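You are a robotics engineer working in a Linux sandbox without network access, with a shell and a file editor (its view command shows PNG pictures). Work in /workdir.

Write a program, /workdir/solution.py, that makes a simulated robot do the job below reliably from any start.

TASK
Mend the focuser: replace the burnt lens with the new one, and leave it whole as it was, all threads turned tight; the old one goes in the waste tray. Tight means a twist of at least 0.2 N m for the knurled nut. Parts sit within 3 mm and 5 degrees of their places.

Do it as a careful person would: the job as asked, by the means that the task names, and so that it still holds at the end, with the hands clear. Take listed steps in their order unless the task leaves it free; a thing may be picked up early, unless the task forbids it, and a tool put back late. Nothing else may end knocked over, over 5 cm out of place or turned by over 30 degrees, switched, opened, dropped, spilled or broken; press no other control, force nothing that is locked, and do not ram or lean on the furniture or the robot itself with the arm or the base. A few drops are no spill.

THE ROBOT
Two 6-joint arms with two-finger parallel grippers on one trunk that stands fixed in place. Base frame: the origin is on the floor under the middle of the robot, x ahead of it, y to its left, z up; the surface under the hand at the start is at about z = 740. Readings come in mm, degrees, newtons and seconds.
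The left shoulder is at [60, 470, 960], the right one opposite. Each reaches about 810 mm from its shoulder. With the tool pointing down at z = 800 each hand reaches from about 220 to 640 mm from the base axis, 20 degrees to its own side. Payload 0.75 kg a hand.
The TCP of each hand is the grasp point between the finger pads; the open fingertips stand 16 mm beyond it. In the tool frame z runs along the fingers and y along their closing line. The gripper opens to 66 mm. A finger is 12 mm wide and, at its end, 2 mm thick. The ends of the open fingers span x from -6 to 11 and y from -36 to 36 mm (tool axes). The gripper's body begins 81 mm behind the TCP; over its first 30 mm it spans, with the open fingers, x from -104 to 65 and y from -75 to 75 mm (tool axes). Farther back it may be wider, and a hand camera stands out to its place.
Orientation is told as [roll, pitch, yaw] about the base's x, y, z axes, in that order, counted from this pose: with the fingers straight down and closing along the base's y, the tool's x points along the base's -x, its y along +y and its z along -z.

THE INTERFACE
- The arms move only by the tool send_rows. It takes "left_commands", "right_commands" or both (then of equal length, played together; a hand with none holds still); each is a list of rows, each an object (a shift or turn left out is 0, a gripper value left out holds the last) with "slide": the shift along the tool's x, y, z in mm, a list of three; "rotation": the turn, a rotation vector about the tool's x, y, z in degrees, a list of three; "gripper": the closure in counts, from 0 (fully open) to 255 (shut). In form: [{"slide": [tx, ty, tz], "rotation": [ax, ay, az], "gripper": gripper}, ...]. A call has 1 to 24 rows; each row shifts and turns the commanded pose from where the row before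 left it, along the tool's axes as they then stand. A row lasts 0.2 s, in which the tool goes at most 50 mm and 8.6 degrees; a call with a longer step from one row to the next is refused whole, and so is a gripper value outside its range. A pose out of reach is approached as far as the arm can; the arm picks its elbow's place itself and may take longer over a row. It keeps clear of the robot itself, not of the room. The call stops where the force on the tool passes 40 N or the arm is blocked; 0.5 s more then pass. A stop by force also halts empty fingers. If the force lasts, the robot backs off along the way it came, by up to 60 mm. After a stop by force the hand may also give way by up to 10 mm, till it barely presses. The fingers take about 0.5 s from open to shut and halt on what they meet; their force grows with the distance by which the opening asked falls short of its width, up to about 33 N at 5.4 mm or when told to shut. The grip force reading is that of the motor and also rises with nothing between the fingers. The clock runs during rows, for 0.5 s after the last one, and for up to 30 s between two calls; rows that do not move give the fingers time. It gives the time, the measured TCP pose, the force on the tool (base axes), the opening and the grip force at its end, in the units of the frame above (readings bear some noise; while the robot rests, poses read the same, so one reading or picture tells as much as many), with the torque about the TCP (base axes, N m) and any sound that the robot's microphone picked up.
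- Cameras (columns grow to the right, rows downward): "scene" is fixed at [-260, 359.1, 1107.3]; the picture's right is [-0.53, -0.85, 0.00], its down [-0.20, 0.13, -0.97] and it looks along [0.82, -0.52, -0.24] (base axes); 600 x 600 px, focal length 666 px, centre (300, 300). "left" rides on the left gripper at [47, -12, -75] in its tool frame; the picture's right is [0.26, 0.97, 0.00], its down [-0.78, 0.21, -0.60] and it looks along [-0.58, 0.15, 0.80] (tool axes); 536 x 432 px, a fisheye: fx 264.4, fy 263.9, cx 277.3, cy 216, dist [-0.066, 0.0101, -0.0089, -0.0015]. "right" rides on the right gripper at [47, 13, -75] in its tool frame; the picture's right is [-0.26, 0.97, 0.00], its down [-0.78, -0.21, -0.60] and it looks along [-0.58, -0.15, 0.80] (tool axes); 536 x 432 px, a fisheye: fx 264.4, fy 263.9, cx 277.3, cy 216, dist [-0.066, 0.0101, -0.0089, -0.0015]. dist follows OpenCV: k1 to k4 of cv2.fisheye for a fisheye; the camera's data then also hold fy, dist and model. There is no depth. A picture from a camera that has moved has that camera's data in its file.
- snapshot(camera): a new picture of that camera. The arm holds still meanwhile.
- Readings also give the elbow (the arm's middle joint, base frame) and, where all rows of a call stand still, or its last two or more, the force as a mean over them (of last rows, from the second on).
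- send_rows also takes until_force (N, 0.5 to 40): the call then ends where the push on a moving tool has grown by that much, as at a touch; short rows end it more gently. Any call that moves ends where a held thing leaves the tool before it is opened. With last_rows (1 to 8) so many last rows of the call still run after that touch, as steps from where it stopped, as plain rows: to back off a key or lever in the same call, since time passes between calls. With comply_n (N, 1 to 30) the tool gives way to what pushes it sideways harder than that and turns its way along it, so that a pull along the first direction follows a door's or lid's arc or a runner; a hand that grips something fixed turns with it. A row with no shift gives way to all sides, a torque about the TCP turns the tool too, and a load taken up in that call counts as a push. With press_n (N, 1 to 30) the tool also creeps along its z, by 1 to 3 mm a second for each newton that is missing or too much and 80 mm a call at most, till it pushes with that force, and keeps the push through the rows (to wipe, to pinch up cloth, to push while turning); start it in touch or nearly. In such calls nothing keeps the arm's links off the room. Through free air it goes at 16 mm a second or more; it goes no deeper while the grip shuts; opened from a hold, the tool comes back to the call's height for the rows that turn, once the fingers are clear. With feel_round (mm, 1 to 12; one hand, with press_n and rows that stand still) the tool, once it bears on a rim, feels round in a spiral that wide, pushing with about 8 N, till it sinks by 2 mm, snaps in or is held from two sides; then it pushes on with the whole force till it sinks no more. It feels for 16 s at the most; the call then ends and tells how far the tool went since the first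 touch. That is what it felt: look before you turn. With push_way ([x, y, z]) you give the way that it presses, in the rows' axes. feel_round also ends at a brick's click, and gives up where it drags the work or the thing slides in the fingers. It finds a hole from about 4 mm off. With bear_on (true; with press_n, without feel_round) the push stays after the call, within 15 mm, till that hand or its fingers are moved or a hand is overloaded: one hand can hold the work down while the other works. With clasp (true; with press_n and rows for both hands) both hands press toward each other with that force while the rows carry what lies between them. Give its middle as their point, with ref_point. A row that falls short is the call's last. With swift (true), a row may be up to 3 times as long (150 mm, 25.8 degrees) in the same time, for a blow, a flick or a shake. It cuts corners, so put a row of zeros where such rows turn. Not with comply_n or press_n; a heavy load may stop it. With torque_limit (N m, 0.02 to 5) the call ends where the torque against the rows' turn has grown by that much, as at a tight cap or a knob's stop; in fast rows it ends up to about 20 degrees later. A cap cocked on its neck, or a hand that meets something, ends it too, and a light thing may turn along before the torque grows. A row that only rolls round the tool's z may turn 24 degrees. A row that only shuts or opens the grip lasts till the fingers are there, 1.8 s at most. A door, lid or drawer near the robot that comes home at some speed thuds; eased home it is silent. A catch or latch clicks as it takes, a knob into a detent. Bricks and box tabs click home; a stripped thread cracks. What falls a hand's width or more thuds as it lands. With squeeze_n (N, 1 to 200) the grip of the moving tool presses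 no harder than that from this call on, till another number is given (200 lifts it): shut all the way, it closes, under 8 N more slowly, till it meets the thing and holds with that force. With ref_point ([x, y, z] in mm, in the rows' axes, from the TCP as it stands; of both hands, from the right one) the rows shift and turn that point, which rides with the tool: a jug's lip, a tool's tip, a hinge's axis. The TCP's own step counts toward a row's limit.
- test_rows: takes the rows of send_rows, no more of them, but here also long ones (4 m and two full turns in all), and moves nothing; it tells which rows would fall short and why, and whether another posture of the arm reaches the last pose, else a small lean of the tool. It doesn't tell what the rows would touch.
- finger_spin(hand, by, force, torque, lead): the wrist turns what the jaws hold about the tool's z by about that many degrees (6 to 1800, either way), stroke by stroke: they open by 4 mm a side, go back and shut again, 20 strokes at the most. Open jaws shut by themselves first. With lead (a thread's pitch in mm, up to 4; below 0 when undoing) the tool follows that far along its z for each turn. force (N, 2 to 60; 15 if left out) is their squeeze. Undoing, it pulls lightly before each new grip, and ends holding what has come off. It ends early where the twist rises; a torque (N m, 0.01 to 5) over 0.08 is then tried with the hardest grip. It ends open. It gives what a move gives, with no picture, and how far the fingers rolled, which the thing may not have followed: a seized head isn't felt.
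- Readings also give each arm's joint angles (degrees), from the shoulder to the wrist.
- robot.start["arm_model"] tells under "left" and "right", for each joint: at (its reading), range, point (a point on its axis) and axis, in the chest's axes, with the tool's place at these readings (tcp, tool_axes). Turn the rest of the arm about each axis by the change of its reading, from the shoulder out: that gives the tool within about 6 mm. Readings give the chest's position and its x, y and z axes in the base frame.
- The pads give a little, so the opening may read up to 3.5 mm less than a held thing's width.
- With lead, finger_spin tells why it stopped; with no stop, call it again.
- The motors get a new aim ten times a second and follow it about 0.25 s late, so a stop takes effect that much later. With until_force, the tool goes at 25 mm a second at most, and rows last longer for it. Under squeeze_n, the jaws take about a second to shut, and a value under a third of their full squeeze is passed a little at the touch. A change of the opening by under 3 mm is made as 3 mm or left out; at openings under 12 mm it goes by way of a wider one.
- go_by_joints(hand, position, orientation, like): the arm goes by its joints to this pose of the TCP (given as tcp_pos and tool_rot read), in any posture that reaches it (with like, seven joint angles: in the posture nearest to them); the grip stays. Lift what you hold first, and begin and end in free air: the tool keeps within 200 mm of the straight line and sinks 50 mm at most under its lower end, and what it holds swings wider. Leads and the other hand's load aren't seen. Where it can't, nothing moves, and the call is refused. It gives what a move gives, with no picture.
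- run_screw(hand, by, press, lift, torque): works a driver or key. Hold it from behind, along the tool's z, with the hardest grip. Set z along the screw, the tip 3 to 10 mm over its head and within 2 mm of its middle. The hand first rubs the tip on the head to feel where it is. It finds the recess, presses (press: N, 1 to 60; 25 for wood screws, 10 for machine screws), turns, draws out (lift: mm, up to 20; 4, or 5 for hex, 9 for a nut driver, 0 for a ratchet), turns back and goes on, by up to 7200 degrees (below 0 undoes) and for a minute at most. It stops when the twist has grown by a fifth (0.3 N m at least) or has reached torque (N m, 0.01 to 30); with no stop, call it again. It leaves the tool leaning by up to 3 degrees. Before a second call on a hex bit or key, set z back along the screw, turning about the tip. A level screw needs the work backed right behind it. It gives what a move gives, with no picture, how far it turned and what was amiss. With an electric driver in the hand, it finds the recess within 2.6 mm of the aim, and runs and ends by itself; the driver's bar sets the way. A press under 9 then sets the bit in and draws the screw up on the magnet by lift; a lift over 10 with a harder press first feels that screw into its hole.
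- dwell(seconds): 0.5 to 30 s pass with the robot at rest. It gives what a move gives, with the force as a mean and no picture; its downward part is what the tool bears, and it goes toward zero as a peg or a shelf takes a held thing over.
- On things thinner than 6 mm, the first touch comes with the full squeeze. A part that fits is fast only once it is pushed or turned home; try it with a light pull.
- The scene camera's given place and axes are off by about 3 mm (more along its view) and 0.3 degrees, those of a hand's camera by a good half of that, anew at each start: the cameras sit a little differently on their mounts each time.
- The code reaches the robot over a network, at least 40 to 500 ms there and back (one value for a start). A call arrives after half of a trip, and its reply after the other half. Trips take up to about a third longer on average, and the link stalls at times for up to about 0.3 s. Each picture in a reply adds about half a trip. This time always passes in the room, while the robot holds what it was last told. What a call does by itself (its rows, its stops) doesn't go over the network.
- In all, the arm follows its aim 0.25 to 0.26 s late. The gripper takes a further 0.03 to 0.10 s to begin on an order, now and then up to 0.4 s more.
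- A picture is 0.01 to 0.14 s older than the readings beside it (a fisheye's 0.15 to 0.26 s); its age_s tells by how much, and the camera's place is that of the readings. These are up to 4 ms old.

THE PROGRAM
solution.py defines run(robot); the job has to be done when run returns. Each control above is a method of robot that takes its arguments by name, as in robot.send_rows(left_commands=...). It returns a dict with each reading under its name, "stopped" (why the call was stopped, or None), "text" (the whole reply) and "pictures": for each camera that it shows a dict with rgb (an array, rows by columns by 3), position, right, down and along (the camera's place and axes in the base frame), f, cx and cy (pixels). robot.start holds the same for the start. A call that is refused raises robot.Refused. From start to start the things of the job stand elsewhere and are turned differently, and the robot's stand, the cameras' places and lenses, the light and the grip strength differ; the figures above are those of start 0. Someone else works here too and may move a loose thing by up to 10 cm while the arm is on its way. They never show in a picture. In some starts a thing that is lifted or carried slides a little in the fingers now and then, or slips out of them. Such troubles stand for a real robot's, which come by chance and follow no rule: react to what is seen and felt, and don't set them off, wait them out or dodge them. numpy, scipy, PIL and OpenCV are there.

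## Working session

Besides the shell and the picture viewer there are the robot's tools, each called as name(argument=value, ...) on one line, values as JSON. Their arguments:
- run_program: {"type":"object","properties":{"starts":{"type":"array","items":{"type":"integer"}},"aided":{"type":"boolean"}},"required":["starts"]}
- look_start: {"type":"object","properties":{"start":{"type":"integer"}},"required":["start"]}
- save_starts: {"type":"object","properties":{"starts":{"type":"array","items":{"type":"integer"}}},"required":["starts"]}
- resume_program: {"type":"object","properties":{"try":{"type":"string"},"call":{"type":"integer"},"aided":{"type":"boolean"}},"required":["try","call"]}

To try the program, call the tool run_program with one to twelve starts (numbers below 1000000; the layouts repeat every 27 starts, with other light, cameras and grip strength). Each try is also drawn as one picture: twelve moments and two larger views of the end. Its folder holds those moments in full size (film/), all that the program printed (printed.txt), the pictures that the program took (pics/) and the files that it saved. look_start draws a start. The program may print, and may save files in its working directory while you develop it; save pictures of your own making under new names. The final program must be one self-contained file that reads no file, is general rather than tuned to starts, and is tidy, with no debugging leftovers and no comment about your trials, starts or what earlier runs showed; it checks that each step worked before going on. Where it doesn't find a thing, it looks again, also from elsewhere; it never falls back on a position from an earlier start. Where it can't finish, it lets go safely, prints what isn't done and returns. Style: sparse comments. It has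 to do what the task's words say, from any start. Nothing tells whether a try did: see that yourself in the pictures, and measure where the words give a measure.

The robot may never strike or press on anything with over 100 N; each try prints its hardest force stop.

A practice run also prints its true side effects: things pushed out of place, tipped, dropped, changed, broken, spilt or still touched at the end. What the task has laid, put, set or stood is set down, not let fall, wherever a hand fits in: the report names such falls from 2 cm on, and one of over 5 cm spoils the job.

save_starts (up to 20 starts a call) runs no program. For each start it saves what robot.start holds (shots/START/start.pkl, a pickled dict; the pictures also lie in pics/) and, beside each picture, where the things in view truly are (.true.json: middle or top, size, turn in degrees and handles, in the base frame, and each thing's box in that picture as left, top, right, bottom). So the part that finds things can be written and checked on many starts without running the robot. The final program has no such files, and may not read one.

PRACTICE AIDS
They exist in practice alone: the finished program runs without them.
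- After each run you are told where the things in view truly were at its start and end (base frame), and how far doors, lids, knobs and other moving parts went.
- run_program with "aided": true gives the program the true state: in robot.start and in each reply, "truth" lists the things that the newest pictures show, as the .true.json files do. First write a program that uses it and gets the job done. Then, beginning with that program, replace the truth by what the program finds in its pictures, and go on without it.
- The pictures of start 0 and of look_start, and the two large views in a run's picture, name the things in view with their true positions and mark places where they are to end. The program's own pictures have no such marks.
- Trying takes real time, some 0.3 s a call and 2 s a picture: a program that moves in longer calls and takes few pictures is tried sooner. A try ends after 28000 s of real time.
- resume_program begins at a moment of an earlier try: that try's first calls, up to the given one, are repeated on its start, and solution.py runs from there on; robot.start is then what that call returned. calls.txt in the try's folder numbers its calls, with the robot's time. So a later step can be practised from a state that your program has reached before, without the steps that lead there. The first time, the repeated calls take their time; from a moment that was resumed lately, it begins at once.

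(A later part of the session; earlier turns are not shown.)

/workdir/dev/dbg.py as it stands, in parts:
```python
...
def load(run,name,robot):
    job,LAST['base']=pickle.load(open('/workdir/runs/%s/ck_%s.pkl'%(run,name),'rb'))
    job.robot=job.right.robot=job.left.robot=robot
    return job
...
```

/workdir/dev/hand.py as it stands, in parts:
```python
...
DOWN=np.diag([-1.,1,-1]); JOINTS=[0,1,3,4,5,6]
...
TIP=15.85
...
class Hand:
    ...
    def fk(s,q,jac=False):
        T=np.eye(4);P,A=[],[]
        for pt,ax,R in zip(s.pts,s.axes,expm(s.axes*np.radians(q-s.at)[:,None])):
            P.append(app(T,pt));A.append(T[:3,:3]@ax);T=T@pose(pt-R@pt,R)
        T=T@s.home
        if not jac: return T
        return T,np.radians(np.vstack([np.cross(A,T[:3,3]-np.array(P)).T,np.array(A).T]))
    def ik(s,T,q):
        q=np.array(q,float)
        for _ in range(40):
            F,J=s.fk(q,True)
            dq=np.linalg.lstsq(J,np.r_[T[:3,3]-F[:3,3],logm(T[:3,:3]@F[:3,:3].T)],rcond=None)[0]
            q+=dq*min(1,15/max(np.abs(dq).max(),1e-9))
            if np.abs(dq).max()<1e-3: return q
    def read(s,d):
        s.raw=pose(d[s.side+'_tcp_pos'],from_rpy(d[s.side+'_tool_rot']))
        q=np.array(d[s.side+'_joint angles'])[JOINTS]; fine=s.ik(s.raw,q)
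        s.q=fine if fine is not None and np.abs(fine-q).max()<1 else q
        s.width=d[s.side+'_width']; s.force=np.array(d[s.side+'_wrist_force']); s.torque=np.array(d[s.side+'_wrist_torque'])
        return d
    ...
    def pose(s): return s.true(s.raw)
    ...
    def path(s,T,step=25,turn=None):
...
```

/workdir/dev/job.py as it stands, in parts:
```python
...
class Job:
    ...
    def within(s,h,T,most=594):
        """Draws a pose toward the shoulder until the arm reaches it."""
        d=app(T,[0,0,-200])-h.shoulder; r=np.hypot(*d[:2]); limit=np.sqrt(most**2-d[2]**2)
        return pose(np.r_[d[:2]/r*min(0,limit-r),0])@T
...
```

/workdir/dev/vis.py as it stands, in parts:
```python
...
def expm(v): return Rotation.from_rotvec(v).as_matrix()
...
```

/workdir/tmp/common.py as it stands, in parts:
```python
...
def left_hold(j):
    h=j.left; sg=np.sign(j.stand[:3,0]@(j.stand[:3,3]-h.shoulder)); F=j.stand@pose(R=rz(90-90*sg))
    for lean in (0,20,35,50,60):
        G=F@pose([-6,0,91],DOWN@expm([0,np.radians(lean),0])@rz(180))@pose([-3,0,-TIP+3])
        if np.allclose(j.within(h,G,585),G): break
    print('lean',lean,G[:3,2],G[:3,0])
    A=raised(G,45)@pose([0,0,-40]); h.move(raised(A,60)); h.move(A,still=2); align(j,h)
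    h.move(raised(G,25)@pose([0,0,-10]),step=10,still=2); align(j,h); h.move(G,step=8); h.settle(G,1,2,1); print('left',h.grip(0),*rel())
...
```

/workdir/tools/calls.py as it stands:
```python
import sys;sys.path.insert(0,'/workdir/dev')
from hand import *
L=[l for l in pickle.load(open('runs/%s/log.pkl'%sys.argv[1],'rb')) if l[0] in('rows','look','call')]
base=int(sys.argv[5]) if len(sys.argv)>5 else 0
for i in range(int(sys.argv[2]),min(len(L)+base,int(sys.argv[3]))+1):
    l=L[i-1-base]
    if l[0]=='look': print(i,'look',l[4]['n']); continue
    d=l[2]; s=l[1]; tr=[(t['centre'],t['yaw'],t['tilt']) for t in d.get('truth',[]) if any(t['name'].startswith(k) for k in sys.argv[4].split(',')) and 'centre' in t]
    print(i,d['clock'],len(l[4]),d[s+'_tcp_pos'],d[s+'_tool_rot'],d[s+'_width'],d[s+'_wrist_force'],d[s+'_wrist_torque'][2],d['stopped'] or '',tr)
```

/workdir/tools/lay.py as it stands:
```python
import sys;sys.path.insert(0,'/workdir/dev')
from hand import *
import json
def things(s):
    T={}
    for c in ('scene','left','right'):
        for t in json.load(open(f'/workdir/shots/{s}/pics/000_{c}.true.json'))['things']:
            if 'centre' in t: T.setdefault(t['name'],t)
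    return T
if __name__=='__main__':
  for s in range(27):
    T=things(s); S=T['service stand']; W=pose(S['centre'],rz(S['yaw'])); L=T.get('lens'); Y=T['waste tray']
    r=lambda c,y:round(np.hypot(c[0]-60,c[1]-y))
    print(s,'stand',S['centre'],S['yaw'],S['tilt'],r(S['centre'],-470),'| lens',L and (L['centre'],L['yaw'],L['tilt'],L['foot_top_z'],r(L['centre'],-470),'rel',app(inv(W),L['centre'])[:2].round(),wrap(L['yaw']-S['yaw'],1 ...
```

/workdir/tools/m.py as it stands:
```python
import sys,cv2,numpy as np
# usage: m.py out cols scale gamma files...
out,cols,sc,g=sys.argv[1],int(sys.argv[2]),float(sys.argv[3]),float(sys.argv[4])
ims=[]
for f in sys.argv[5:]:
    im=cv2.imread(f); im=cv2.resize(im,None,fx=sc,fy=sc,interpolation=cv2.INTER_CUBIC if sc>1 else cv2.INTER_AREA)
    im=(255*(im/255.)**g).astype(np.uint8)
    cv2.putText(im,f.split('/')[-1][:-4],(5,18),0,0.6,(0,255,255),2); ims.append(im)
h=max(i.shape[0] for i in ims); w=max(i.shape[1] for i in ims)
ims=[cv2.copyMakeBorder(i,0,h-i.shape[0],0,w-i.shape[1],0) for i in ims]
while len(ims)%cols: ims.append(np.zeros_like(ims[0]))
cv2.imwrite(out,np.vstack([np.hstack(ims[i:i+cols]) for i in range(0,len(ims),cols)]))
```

run_program(starts=[25,16,5], aided=true)

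```text
start 25: the program crashed; ended at 26 s after 10 calls; force stops 0; side effects: none; picture: runs/019_start25/film.png
truly, at the start (base frame, mm): service stand middle [408.0, -119.0, 799.0], turned -63.0 degrees; collimator middle [409.0, -118.0, 768.0], turned -63.0 degrees; spacer block middle [408.0, -119.0, 787.0], turned -63.0 degrees; lens middle [470.0, -163.0, 753.0], turned -74.0 degrees; cover glass middle [407.0, -119.0, 822.0], turned -63.0 degrees; nozzle plate middle [406.0, -120.0, 846.0], turned -63.0 degrees; knurled nut middle [385.0, -79.0, 849.0], turned -63.0 degrees; knurled nut middle [427.0, -161.0, 849.0], turned -63.0 degrees; burnt lens middle [407.0, -119.0, 806.0], turned -63.0 degrees; waste tray top [458.0, 160.0, 744.0], turned -59.0 degrees; waste tray middle [458.0, 160.0, 755.0], turned -59.0 degrees; cylinder barrel middle [245.0, 390.0, 765.0], turned -81.0 degrees
truly, at the end (base frame, mm): service stand middle [408.0, -119.0, 799.0], turned -63.0 degrees; collimator middle [409.0, -118.0, 768.0], turned -63.0 degrees; spacer block middle [408.0, -119.0, 787.0], turned -63.0 degrees; lens middle [470.0, -163.0, 753.0], turned -74.0 degrees; cover glass middle [407.0, -119.0, 822.0], turned -63.0 degrees; nozzle plate middle [406.0, -120.0, 846.0], turned -63.0 degrees; knurled nut middle [385.0, -79.0, 849.0], turned -63.0 degrees; knurled nut middle [427.0, -161.0, 849.0], turned -63.0 degrees; burnt lens middle [407.0, -119.0, 806.0], turned -63.0 degrees; waste tray top [458.0, 160.0, 744.0], turned -59.0 degrees; cylinder barrel middle [245.0, 390.0, 765.0], turned -81.0 degrees; waste tray middle [458.0, 160.0, 755.0], turned -59.0 degrees
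calibrated [ 2.58  0.82 -4.89  0.08 -0.  ] [  -0.    413.42 -123.51  740.94] [ 0.59 -2.27] -63.65189651236466 18.4
lean 60 [-0.36  0.78 -0.51] [ 0.26 -0.44 -0.86]
Traceback (most recent call last):
  File "solution.py", line 5, in run
    j,h,W=begin(robot); h.move(tool_at([420,-420,960],20)); left_hold(j); g=j.left
                                                            ~~~~~~~~~^^^
  File "/workdir/tmp/common.py", line 44, in left_hold
    A=raised(G,45)@pose([0,0,-40]); h.move(raised(A,60)); h.move(A,still=2); align(j,h)
                                    ~~~~~~^^^^^^^^^^^^^^
  File "/workdir/dev/hand.py", line 86, in move
    if qs is None: raise Trouble('a place is out of reach')
                   ^^^^^^^^^^^^^^^^^^^^^^^^^^^^^^^^^^^^^^^^
hand.Trouble: a place is out of reach

start 16: the program crashed; ended at 27 s after 10 calls; force stops 0; side effects: none; picture: runs/019_start16/film.png
truly, at the start (base frame, mm): service stand middle [427.0, -105.0, 797.0], turned -12.0 degrees; collimator middle [427.0, -105.0, 766.0], turned -12.0 degrees; spacer block middle [427.0, -105.0, 785.0], turned -12.0 degrees; lens middle [522.0, -95.0, 749.0], turned -58.0 degrees; cover glass middle [427.0, -105.0, 820.0], turned -12.0 degrees; nozzle plate middle [427.0, -105.0, 843.0], turned -12.0 degrees; knurled nut middle [382.0, -96.0, 847.0], turned -12.0 degrees; knurled nut middle [472.0, -114.0, 847.0], turned -12.0 degrees; burnt lens middle [427.0, -105.0, 804.0], turned -12.0 degrees; waste tray top [521.0, 115.0, 744.0], turned 125.0 degrees; waste tray middle [521.0, 115.0, 755.0], turned 125.0 degrees; cylinder barrel middle [245.0, 390.0, 765.0], turned -81.0 degrees
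truly, at the end (base frame, mm): service stand middle [427.0, -105.0, 797.0], turned -12.0 degrees; collimator middle [427.0, -105.0, 766.0], turned -12.0 degrees; spacer block middle [427.0, -105.0, 785.0], turned -12.0 degrees; lens middle [522.0, -95.0, 749.0], turned -58.0 degrees; cover glass middle [427.0, -105.0, 820.0], turned -12.0 degrees; nozzle plate middle [427.0, -105.0, 843.0], turned -12.0 degrees; knurled nut middle [382.0, -96.0, 847.0], turned -12.0 degrees; knurled nut middle [472.0, -115.0, 847.0], turned -12.0 degrees; burnt lens middle [427.0, -105.0, 804.0], turned -12.0 degrees; waste tray top [521.0, 115.0, 744.0], turned 125.0 degrees; cylinder barrel middle [245.0, 390.0, 765.0], turned -81.0 degrees; waste tray middle [521.0, 115.0, 755.0], turned 125.0 degrees
calibrated [-0.28  0.87 -2.41 -0.21  0.1 ] [  -0.    424.73 -104.76  739.93] [-0.03  0.42] -11.277658285573843 2.9
calibrated [-0.24  0.46 -2.58 -0.2   0.1 ] [  -0.08  426.22 -104.72  740.  ] [-0.  0.] -11.454027088265203 3.2
lean 60 [-0.85  0.17 -0.5 ] [ 0.49 -0.1  -0.87]
Traceback (most recent call last):
  File "solution.py", line 5, in run
    j,h,W=begin(robot); h.move(tool_at([420,-420,960],20)); left_hold(j); g=j.left
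                                                            ~~~~~~~~~^^^
  File "/workdir/tmp/common.py", line 44, in left_hold
    A=raised(G,45)@pose([0,0,-40]); h.move(raised(A,60)); h.move(A,still=2); align(j,h)
                                    ~~~~~~^^^^^^^^^^^^^^
  File "/workdir/dev/hand.py", line 86, in move
    if qs is None: raise Trouble('a place is out of reach')
                   ^^^^^^^^^^^^^^^^^^^^^^^^^^^^^^^^^^^^^^^^
hand.Trouble: a place is out of reach

start 5: the program crashed; ended at 25 s after 10 calls; force stops 0; side effects: none; picture: runs/019_start5/film.png
truly, at the start (base frame, mm): service stand middle [545.0, -122.0, 801.0], turned -77.0 degrees; collimator middle [544.0, -123.0, 770.0], turned -77.0 degrees; spacer block middle [545.0, -123.0, 789.0], turned -77.0 degrees; lens middle [519.0, -185.0, 756.0], turned -114.0 degrees; cover glass middle [546.0, -121.0, 824.0], turned -77.0 degrees; nozzle plate middle [547.0, -120.0, 848.0], turned -77.0 degrees; knurled nut middle [536.0, -76.0, 850.0], turned -77.0 degrees; knurled nut middle [558.0, -165.0, 852.0], turned -77.0 degrees; burnt lens middle [545.0, -122.0, 808.0], turned -77.0 degrees; waste tray top [560.0, 330.0, 744.0], turned -90.0 degrees; cylinder barrel middle [295.0, 390.0, 765.0], turned -81.0 degrees; waste tray middle [560.0, 330.0, 755.0], turned -90.0 degrees
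truly, at the end (base frame, mm): service stand middle [545.0, -122.0, 801.0], turned -77.0 degrees; collimator middle [544.0, -123.0, 770.0], turned -77.0 degrees; spacer block middle [545.0, -123.0, 789.0], turned -77.0 degrees; lens middle [519.0, -185.0, 756.0], turned -114.0 degrees; cover glass middle [546.0, -121.0, 824.0], turned -77.0 degrees; nozzle plate middle [547.0, -120.0, 848.0], turned -77.0 degrees; knurled nut middle [536.0, -76.0, 850.0], turned -77.0 degrees; burnt lens middle [545.0, -122.0, 808.0], turned -77.0 degrees; waste tray top [560.0, 330.0, 744.0], turned -90.0 degrees; cylinder barrel middle [295.0, 390.0, 765.0], turned -81.0 degrees; waste tray middle [560.0, 330.0, 755.0], turned -90.0 degrees
calibrated [ 0.97  2.61 -2.07  0.    0.09] [  -0.    542.98 -120.76  743.07] [-2.29  2.02] -76.86735918147775 8.1
lean 60 [-0.21  0.82 -0.53] [ 0.08 -0.52 -0.85]
Traceback (most recent call last):
  File "solution.py", line 5, in run
    j,h,W=begin(robot); h.move(tool_at([420,-420,960],20)); left_hold(j); g=j.left
                                                            ~~~~~~~~~^^^
  File "/workdir/tmp/common.py", line 44, in left_hold
    A=raised(G,45)@pose([0,0,-40]); h.move(raised(A,60)); h.move(A,still=2); align(j,h)
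                                    ~~~~~~^^^^^^^^^^^^^^
  File "/workdir/dev/hand.py", line 86, in move
    if qs is None: raise Trouble('a place is out of reach')
                   ^^^^^^^^^^^^^^^^^^^^^^^^^^^^^^^^^^^^^^^^
hand.Trouble: a place is out of reach
```

```bash
cd /workdir; sed -i 's/DOWN@expm(\[0,np.radians(lean),0\])@rz(180))/DOWN@expm([0,-np.radians(lean),0]))/' tmp/common.py; cat > tmp/t.py <<'E'
import sys;sys.path[:0]=['/workdir/dev','/workdir/tools']
from lay import *
from job import *
class R: pass
for n in (25,16,5):
    r=R(); r.start=pickle.load(open('shots/%d/start.pkl'%n,'rb')); j=Job(r); h=j.left; S=things(n)['service stand']; j.stand=pose(S['centre'][:2]+[740],rz(S['yaw']))
    sg=np.sign(j.stand[:3,0]@(j.stand[:3,3]-h.shoulder)); F=j.stand@pose(R=rz(90-90*sg))
    for lean in (0,20,35,50,60):
        G=F@pose([-6,0,91],DOWN@expm([0,-np.radians(lean),0]))@pose([-3,0,-TIP+3])
        print(n,lean,(j.within(h,G,585)-G)[:3,3],h.ik(G,h.q))
print(r.start['arm_model']['left']['range'])
E
python3 tmp/t.py
```

```text
25 0 [-52.    87.96   0.  ] None
25 20 [-14.31  23.8    0.  ] None
25 35 [0. 0. 0.] [58.63 52.   55.64  4.11 37.56 -6.9 ]
25 50 [0. 0. 0.] [ 58.28  46.71  73.81  20.71  10.27 -23.5 ]
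25 60 [0. 0. 0.] [ 58.07  46.49  81.18 -29.62  -8.66  26.81]
16 0 [-54.11  85.36   0.  ] None
16 20 [-23.47  44.84   0.  ] None
16 35 [-7.16 16.09  0.  ] [ 66.    68.51  22.99 -29.76  69.03  59.97]
16 50 [0. 0. 0.] [ 69.33  60.39  46.39 -52.37  54.46  82.07]
16 60 [0. 0. 0.] [ 71.18  60.24  52.8  -68.87  52.84  97.35]
5 0 [-116.63  141.85    0.  ] None
5 20 [-78.74  87.16   0.  ] None
5 35 [-50.18  51.59   0.  ] None
5 50 [-25.29  24.26   0.  ] None
5 60 [-12.68  11.7    0.  ] [ 42.7   74.64  23.44  51.    38.88 -62.77]
[[-175.0, 175.0], [-104.0, 70.0], [0.0, 0.0], [2.0, 178.0], [-175.0, 175.0], [-105.0, 126.0], [-175.0, 175.0]]
```

run_program(starts=[25,16], aided=true)

```text
start 25: the program ran to its end; ended at 70 s after 48 calls; force stops 1, the hardest at 82 N; side effects: none; picture: runs/020_start25/film.png
truly, at the start (base frame, mm): service stand middle [408.0, -119.0, 799.0], turned -63.0 degrees; collimator middle [409.0, -118.0, 768.0], turned -63.0 degrees; spacer block middle [408.0, -119.0, 787.0], turned -63.0 degrees; lens middle [470.0, -163.0, 753.0], turned -74.0 degrees; cover glass middle [407.0, -119.0, 822.0], turned -63.0 degrees; nozzle plate middle [406.0, -120.0, 846.0], turned -63.0 degrees; knurled nut middle [385.0, -79.0, 849.0], turned -63.0 degrees; knurled nut middle [427.0, -161.0, 849.0], turned -63.0 degrees; burnt lens middle [407.0, -119.0, 806.0], turned -63.0 degrees; waste tray top [458.0, 160.0, 744.0], turned -59.0 degrees; waste tray middle [458.0, 160.0, 755.0], turned -59.0 degrees; cylinder barrel middle [245.0, 390.0, 765.0], turned -81.0 degrees
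truly, at the end (base frame, mm): service stand middle [388.0, -126.0, 804.0], turned -61.0 degrees; collimator middle [391.0, -124.0, 774.0], turned -61.0 degrees; spacer block middle [389.0, -125.0, 792.0], turned -61.0 degrees; lens middle [473.0, -167.0, 751.0], turned -67.0 degrees; cover glass middle [385.0, -128.0, 827.0], turned -61.0 degrees; nozzle plate middle [382.0, -130.0, 850.0], turned -61.0 degrees; knurled nut middle [358.0, -90.0, 854.0], turned -61.0 degrees; knurled nut middle [404.0, -170.0, 854.0], turned -61.0 degrees; burnt lens middle [387.0, -127.0, 811.0], turned -61.0 degrees; waste tray top [458.0, 160.0, 744.0], turned -59.0 degrees; waste tray middle [458.0, 160.0, 755.0], turned -59.0 degrees; leaflet middle [795.0, -28.0, 873.0], turned -87.0 degrees
calibrated [ 2.6   0.92 -4.78  0.08  0.01] [   0.    412.95 -123.35  740.93] [ 0.65 -2.16] -63.49302255691323 19.5
lean 35 [ 0.29 -0.5  -0.81] [-0.34  0.74 -0.58]
align 0.79 [ 2.82 -4.96 -1.27] [ 0.66 -1.93 -2.49]
align 0.79 [ 2.35 -5.86 -1.25] [ 0.6  -1.8  -2.62]
left 47.6 S [408.0, -119.0, 799.0] -63.0 3 L [67. 35.] 753.0 -10.0 6
grasp (0, 0, 10) (np.float64(5.0), np.float64(18.380840305535784))
met True [-0.52 -0.61 -0.83] grip 17.7 S [396.0, -123.0, 800.0] -62.0 4 L [75. 46.] 752.0 -6.0 8
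   ! 41 ['stopped in row 2 (right hand): the held thing left the tool; the commanded pose is now the measured one']
10 0 [ 1.2 -2.5  4.6] [-5.8 -4.6  0.2] [-4.7  5.4 -1.6] 0.0 S [394.0, -123.0, 800.0] -61.0 3 L [76. 47.] 753.0 -7.0 7
   ! 44 ['stopped in row 1 (right hand): the force on the tool passed its limit at 82 N (the readings are from after the stop); the commanded pose is now the measured one']

start 16: the program ran to its end; ended at 73 s after 45 calls; force stops 1, the hardest at 41 N; side effects: none; picture: runs/020_start16/film.png
truly, at the start (base frame, mm): service stand middle [427.0, -105.0, 797.0], turned -12.0 degrees; collimator middle [427.0, -105.0, 766.0], turned -12.0 degrees; spacer block middle [427.0, -105.0, 785.0], turned -12.0 degrees; lens middle [522.0, -95.0, 749.0], turned -58.0 degrees; cover glass middle [427.0, -105.0, 820.0], turned -12.0 degrees; nozzle plate middle [427.0, -105.0, 843.0], turned -12.0 degrees; knurled nut middle [382.0, -96.0, 847.0], turned -12.0 degrees; knurled nut middle [472.0, -114.0, 847.0], turned -12.0 degrees; burnt lens middle [427.0, -105.0, 804.0], turned -12.0 degrees; waste tray top [521.0, 115.0, 744.0], turned 125.0 degrees; waste tray middle [521.0, 115.0, 755.0], turned 125.0 degrees; cylinder barrel middle [245.0, 390.0, 765.0], turned -81.0 degrees
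truly, at the end (base frame, mm): service stand middle [426.0, -105.0, 797.0], turned -12.0 degrees; collimator middle [426.0, -105.0, 766.0], turned -12.0 degrees; spacer block middle [426.0, -105.0, 785.0], turned -12.0 degrees; lens middle [520.0, -94.0, 749.0], turned -60.0 degrees; cover glass middle [426.0, -105.0, 820.0], turned -12.0 degrees; nozzle plate middle [426.0, -105.0, 843.0], turned -12.0 degrees; knurled nut middle [381.0, -96.0, 847.0], turned -12.0 degrees; knurled nut middle [471.0, -114.0, 847.0], turned -12.0 degrees; burnt lens middle [426.0, -105.0, 804.0], turned -12.0 degrees; waste tray top [521.0, 115.0, 744.0], turned 125.0 degrees; leaflet middle [794.0, -49.0, 873.0], turned -88.0 degrees; waste tray middle [521.0, 115.0, 755.0], turned 125.0 degrees
calibrated [-0.35  0.69 -2.54 -0.23  0.07] [  -0.    425.42 -104.95  739.88] [-0.07  0.23] -11.40424542382958 2.8
calibrated [-0.28  0.46 -2.61 -0.23  0.08] [   0.01  426.25 -104.73  740.  ] [-0.  0.] -11.47788633310061 2.9
lean 50 [ 0.75 -0.15 -0.64] [-0.63  0.13 -0.77]
align 0.8 [ 0.01 -1.04  4.49] [-0.03 -0.91  0.46]
align 0.73 [ 0.02 -1.26  3.93] [ 0.15 -1.01  0.35]
left 47.4 S [427.0, -105.0, 797.0] -12.0 0 L [91. 30.] 749.0 -47.0 3
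grasp (0, 0, -10) (np.float64(12.089165133119657), np.float64(9.636944955626781))
   ! 22 ['stopped in row 6 (right hand): the force on the tool passed its limit at 41 N (the readings are from after the stop); the commanded pose is now the measured one']
met True [ -2.43   0.24 -12.9 ] grip 0.0 S [426.0, -105.0, 797.0] -11.0 0 L [91. 29.] 749.0 -49.0 3
10 0 [ 4.8 -7.5 -0.1] [ 2.7  2.5 -0.2] [  9.9 -19.3  -5.8] 0.0 S [426.0, -105.0, 797.0] -12.0 0 L [91. 31.] 750.0 -48.0 3
```

```bash
cd /workdir; python3 tools/calls.py 020_start16 20 30 lens,serv | cut -c1-200; python3 tools/calls.py 020_start25 26 46 lens,serv | cut -c1-130,220-330; python3 tools/m.py tmp/a.png 2 1.3 0.7 $(ls runs/020_start16/film/* | sed -n '9p;10p') $(ls runs/020_start25/film/* | sed -n '9p;10p')
```

```text
20 45.8 6 [549.0, -131.0, 808.6] [-0.1, -10.3, 34.6] 32.1 [2.7, 1.0, 1.2] 0.04  [([427.0, -105.0, 797.0], -12.0, 0), ([522.0, -94.0, 749.0], -60.0, 3)]
21 look 6
22 48.3 6 [540.1, -135.5, 771.3] [0.1, -9.0, 33.5] 32.1 [1.8, 2.5, 0.8] -0.04 stopped in row 6 (right hand): the force on the tool passed its limit at 41 N (the readings are from after the stop); the 
23 look 7
24 49.9 2 [543.4, -133.3, 777.3] [0.1, -10.2, 33.6] 32.1 [0.1, 0.7, -2.9] -0.02  [([426.0, -105.0, 797.0], -11.0, 0), ([521.0, -93.0, 749.0], -60.0, 3)]
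25 51.1 2 [545.6, -132.1, 780.5] [0.1, -10.8, 33.3] 32.1 [-0.2, -0.2, -3.1] -0.01  [([426.0, -105.0, 797.0], -11.0, 0), ([521.0, -93.0, 749.0], -60.0, 3)]
26 52.4 2 [545.7, -131.1, 782.6] [0.4, -11.0, 33.0] 32.1 [2.7, 2.9, -3.6] 0.0  [([426.0, -105.0, 797.0], -11.0, 0), ([521.0, -93.0, 749.0], -60.0, 3)]
27 53.5 2 [543.9, -133.1, 783.0] [0.3, -10.3, 33.1] 32.1 [-1.0, -1.2, -1.6] -0.01  [([426.0, -105.0, 797.0], -11.0, 0), ([521.0, -93.0, 749.0], -60.0, 3)]
28 54.7 2 [546.7, -133.1, 783.0] [-0.2, -11.0, 32.7] 32.1 [-6.0, -3.9, 0.7] 0.02  [([426.0, -105.0, 797.0], -11.0, 0), ([521.0, -93.0, 749.0], -60.0, 3)]
29 55.7 1 [546.9, -132.8, 783.1] [-0.2, -11.0, 32.7] 32.1 [2.2, 1.1, 0.1] -0.03  [([426.0, -105.0, 797.0], -11.0, 0), ([521.0, -93.0, 749.0], -60.0, 3)]
30 57.1 1 [547.2, -132.7, 783.1] [-0.2, -11.1, 32.7] 27.9 [1.4, 1.0, 1.5] -0.02  [([426.0, -105.0, 797.0], -11.0, 0), ([521.0, -93.0, 749.0], -60.0, 3)]
26 48.7 2 [492.3, -208.4, 782.4] [-2.8, 9.7, 22.9] 32.0 [-4.1, -2.5, 1.7] -0.02  [([408.0, -119.0, 799.0], -63.0, 3), ([472.0, -16
27 49.7 2 [492.8, -208.5, 782.3] [-2.9, 9.6, 23.0] 32.0 [-5.2, -2.8, 2.3] 0.01  [([408.0, -119.0, 799.0], -63.0, 3), ([472.0, -165
28 50.8 2 [494.7, -209.9, 780.2] [-2.9, 9.6, 22.7] 32.0 [-8.2, -3.6, 1.7] 0.01  [([408.0, -119.0, 799.0], -63.0, 3), ([472.0, -165
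29 51.8 2 [495.2, -209.7, 778.5] [-2.9, 9.7, 22.7] 32.0 [-7.4, -4.9, 1.7] -0.01  [([408.0, -119.0, 799.0], -63.0, 3), ([473.0, -16
30 53.0 2 [495.5, -208.4, 776.0] [-2.6, 9.7, 22.7] 32.0 [-5.9, -2.4, 1.3] 0.0  [([408.0, -119.0, 799.0], -63.0, 3), ([473.0, -165.
31 54.0 2 [496.6, -207.9, 775.3] [-2.5, 9.3, 22.8] 32.0 [2.0, 1.1, 1.7] 0.02  [([406.0, -120.0, 800.0], -63.0, 4), ([473.0, -166.0
32 55.1 2 [495.1, -208.3, 774.6] [-2.6, 9.8, 22.8] 32.0 [-2.0, -0.8, 4.4] 0.01  [([405.0, -121.0, 800.0], -63.0, 4), ([473.0, -167
33 55.9 1 [494.0, -208.6, 774.5] [-2.5, 10.0, 23.0] 32.0 [-5.4, -2.9, 3.5] 0.05  [([404.0, -122.0, 800.0], -63.0, 4), ([473.0, -16
34 57.0 1 [494.6, -210.1, 774.4] [-2.9, 10.1, 23.1] 28.1 [-2.8, -0.8, 10.4] 0.07  [([403.0, -122.0, 800.0], -63.0, 4), ([472.0, -1
35 58.0 1 [496.4, -211.8, 775.2] [-2.9, 10.0, 23.0] 24.2 [-0.1, -2.2, 0.4] -0.01  [([401.0, -123.0, 800.0], -63.0, 4), ([473.0, -1
36 58.9 1 [497.2, -211.1, 776.1] [-2.7, 9.6, 22.8] 18.4 [-3.3, -2.6, 6.6] 0.04  [([400.0, -123.0, 800.0], -62.0, 4), ([472.0, -168
37 60.3 1 [497.0, -211.8, 776.7] [-3.0, 9.7, 22.6] 17.9 [2.2, -2.8, 2.0] 0.05  [([398.0, -124.0, 800.0], -63.0, 4), ([472.0, -169.
38 61.2 1 [497.3, -211.0, 776.6] [-2.9, 9.5, 22.6] 17.7 [0.8, -2.3, 4.7] 0.0  [([396.0, -123.0, 800.0], -62.0, 4), ([472.0, -168.0
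39 look 8
40 62.3 1 [389.8, -115.0, 843.1] [-0.6, -34.5, -60.9] 47.8 [-2.2, -9.4, 2.7] 0.1  [([394.0, -123.0, 800.0], -62.0, 4), ([472.0, -1
41 63.4 2 [498.5, -213.5, 781.2] [-2.4, 9.6, 22.6] 0.0 [-5.8, -4.6, 0.2] -0.02 stopped in row 2 (right hand): the held thing left  ([472.0, -167.0, 753.0], -68.0, 7)]
42 look 9
43 64.5 1 [497.9, -212.0, 781.1] [-2.4, 9.5, 22.6] 0.0 [-3.1, -1.5, 4.5] 0.01  [([392.0, -123.0, 800.0], -61.0, 4), ([472.0, -167.
44 65.8 1 [500.0, -207.5, 789.4] [-2.0, 8.3, 22.5] 36.1 [-1.5, -1.3, 2.2] -0.05 stopped in row 1 (right hand): the force on the to now the measured one [([387.0, -127.0, 809.0], -61.0, 10), ([470.0, -165.0, 760.0], -69.0, 17)]
45 67.5 5 [498.0, -208.8, 855.2] [-2.2, 9.1, 22.9] 36.1 [-0.1, -0.1, -3.2] 0.02  [([388.0, -126.0, 804.0], -61.0, 8), ([473.0, -16
46 68.3 1 [380.3, -117.9, 842.1] [0.3, -34.0, -63.0] 48.8 [-2.9, 11.8, -1.2] 0.0  [([388.0, -126.0, 804.0], -61.0, 8), ([473.0, -1
```

View /workdir/tmp/a.png

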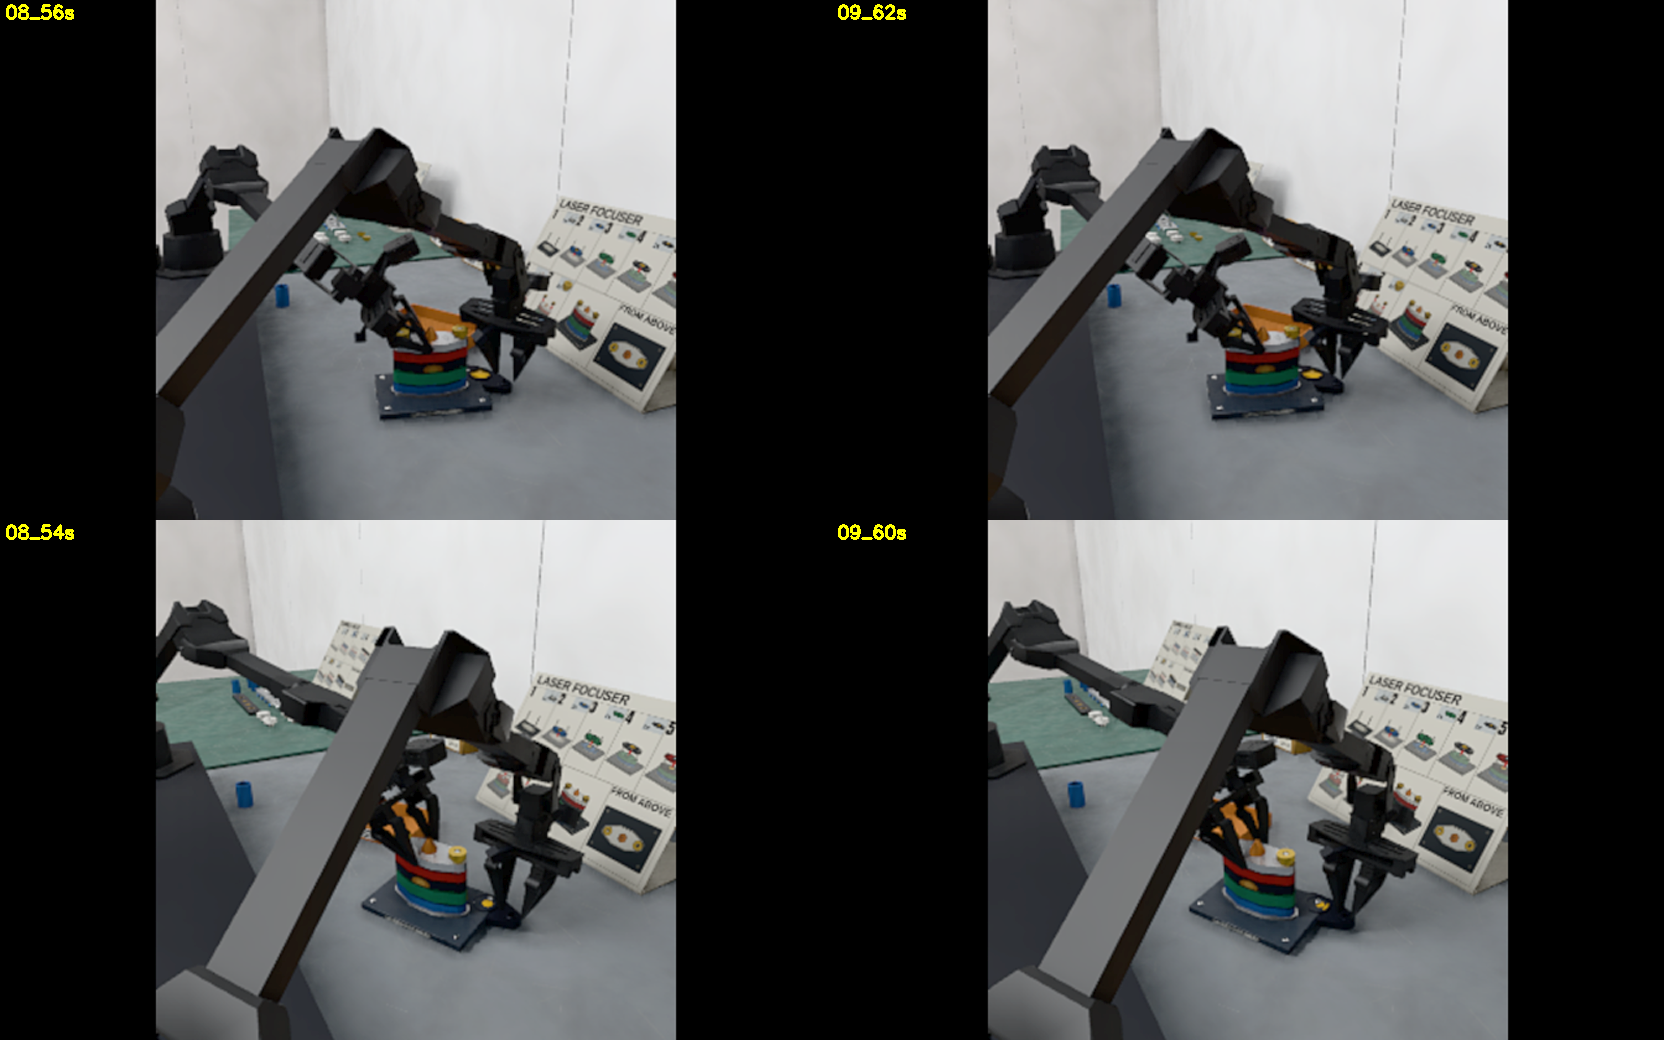

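```bash
cd /workdir; cat > tools/lag.py <<'E'
import sys;sys.path.insert(0,'/workdir/dev')
from hand import *
class R: pass
for run in sys.argv[1:]:
    n=int(run.split('start')[1]); r=R(); r.start=pickle.load(open('shots/%d/start.pkl'%n,'rb')); h=Hand(r,'right')
    C=h.raw.copy(); X,Y,Z=[],[],[]; qp=h.q
    for l in pickle.load(open('runs/%s/log.pkl'%run,'rb')):
        if l[0]!='rows' or l[1]!='right': continue
        d=l[2]; h.read(d)
        if d['stopped']: break
        for row in l[4]: C=C@pose(row.get('slide',[0,0,0]),expm(np.radians(row.get('rotation',[0,0,0]))))
        a=h.ik(C,h.q)
        if a is None: continue
        J=h.fk(h.q,True)[1]/np.radians(1); J[:3]/=1000
        X.append(a-h.q); Y.append(-J.T@np.r_[h.force,h.torque]); Z.append(h.q-qp); qp=h.q
    X,Y,Z=np.array(X),np.array(Y),np.array(Z); print(run,len(X))
    for j in range(6):
        k,b=np.polyfit(Y[:,j],X[:,j],1); m=np.abs(Z[:,j])>.5
        print(j,'deg/Nm %.2f off %.2f res %.2f'%(k,b,np.std(X[:,j]-k*Y[:,j]-b)),'lag +',np.percentile(X[m&(Z[:,j]>0),j],[10,50,90]) if (m&(Z[:,j]>0)).any() else '','lag -',np.percentile(X[m&(Z[:,j]<0),j],[10,50,90]) if (m&(Z[:,j]<0)).any() else '','tau',np.percentile(Y[:,j],[5,95]))
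E
python3 tools/lag.py 009_start7 020_start25 015_start9 016_start1
```

```text
009_start7 124
0 deg/Nm 0.08 off -0.01 res 0.10 lag + [0.04 0.05 0.06] lag -  tau [-0.34  0.52]
1 deg/Nm 0.25 off -0.29 res 0.76 lag + [0.21 0.21 0.21] lag - [-1.78 -1.78 -1.78] tau [-0.97  2.73]
2 deg/Nm 0.12 off 0.06 res 0.18 lag + [0.1  0.21 0.44] lag - [-0.09 -0.05  0.01] tau [-2.34  2.2 ]
3 deg/Nm 0.21 off 0.15 res 0.12 lag + [0.08 0.08 0.08] lag - [0.04 0.04 0.04] tau [-0.16  0.2 ]
4 deg/Nm 0.05 off -0.08 res 0.21 lag + [-0.15 -0.03  0.11] lag - [-0.34 -0.16 -0.06] tau [-1.4   1.14]
5 deg/Nm 2.88 off 0.06 res 0.38 lag + [-0.06  0.37  0.89] lag - [-0.88 -0.53  0.01] tau [-0.05  0.04]
020_start25 22
0 deg/Nm 0.17 off -0.03 res 0.15 lag + [0.14 0.19 0.33] lag - [-0.1  -0.08 -0.05] tau [-0.5  1.2]
1 deg/Nm -0.09 off 0.02 res 0.59 lag + [0.16 0.41 0.6 ] lag - [-1.72 -1.67  0.07] tau [-0.89  2.7 ]
2 deg/Nm 0.19 off 0.25 res 0.30 lag + [-0.15  0.34  0.83] lag - [-0.81 -0.23 -0.06] tau [-2.61  2.  ]
3 deg/Nm 0.38 off -0.12 res 0.22 lag + [0.04 0.04 0.04] lag - [-0.66 -0.66 -0.66] tau [-0.25  0.66]
4 deg/Nm -0.03 off -0.29 res 0.31 lag + [-0.08  0.18  0.45] lag - [-0.65 -0.12 -0.  ] tau [-1.88  1.23]
5 deg/Nm 2.76 off 0.12 res 0.24 lag + [0.38 0.61 0.71] lag - [-0.32 -0.01  0.12] tau [-0.02  0.06]
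015_start9 23
0 deg/Nm 0.26 off -0.03 res 0.18 lag + [0.14 0.17 0.3 ] lag - [-0.16 -0.08  0.23] tau [-0.55  0.52]
1 deg/Nm 0.71 off -0.47 res 0.85 lag + [0.2  0.37 0.66] lag - [-2.05 -1.61 -1.42] tau [-1.62  1.14]
2 deg/Nm 0.19 off 0.10 res 0.30 lag + [0.08 0.44 0.61] lag - [-0.38 -0.12  0.41] tau [-1.94  2.1 ]
3 deg/Nm -0.69 off -0.86 res 0.61 lag + [-1.82 -1.18 -0.6 ] lag - [-1.25 -1.12 -0.4 ] tau [-0.07  0.3 ]
4 deg/Nm 0.04 off -0.23 res 0.21 lag + [-0.52 -0.18  0.08] lag - [-0.58 -0.2  -0.03] tau [-1.42  1.72]
5 deg/Nm 10.19 off 0.86 res 0.53 lag + [0.31 0.38 1.22] lag - [-0.    1.24  1.9 ] tau [-0.04  0.05]
016_start1 27
0 deg/Nm 0.37 off -0.02 res 0.16 lag + [0.08 0.14 0.21] lag - [-2.35 -1.84 -0.06] tau [-6.05  0.48]
1 deg/Nm 0.33 off -0.95 res 1.03 lag + [-0.53  0.2   0.25] lag - [-2.75 -1.86 -0.64] tau [-1.19  3.03]
2 deg/Nm 0.13 off 0.64 res 0.86 lag + [0.55 0.6  0.98] lag - [-0.    0.2   1.23] tau [-2.81  2.01]
3 deg/Nm 0.71 off -0.06 res 0.19 lag + [-0.25 -0.19 -0.13] lag - [0.05 0.05 0.05] tau [-2.17  0.17]
4 deg/Nm 0.04 off -0.54 res 0.42 lag + [-0.98 -0.54 -0.38] lag - [-0.58 -0.51 -0.29] tau [-3.35  1.35]
5 deg/Nm 1.58 off -0.16 res 0.21 lag + [-0.12  0.01  0.46] lag - [-0.42 -0.27 -0.1 ] tau [-0.08  0.11]
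```

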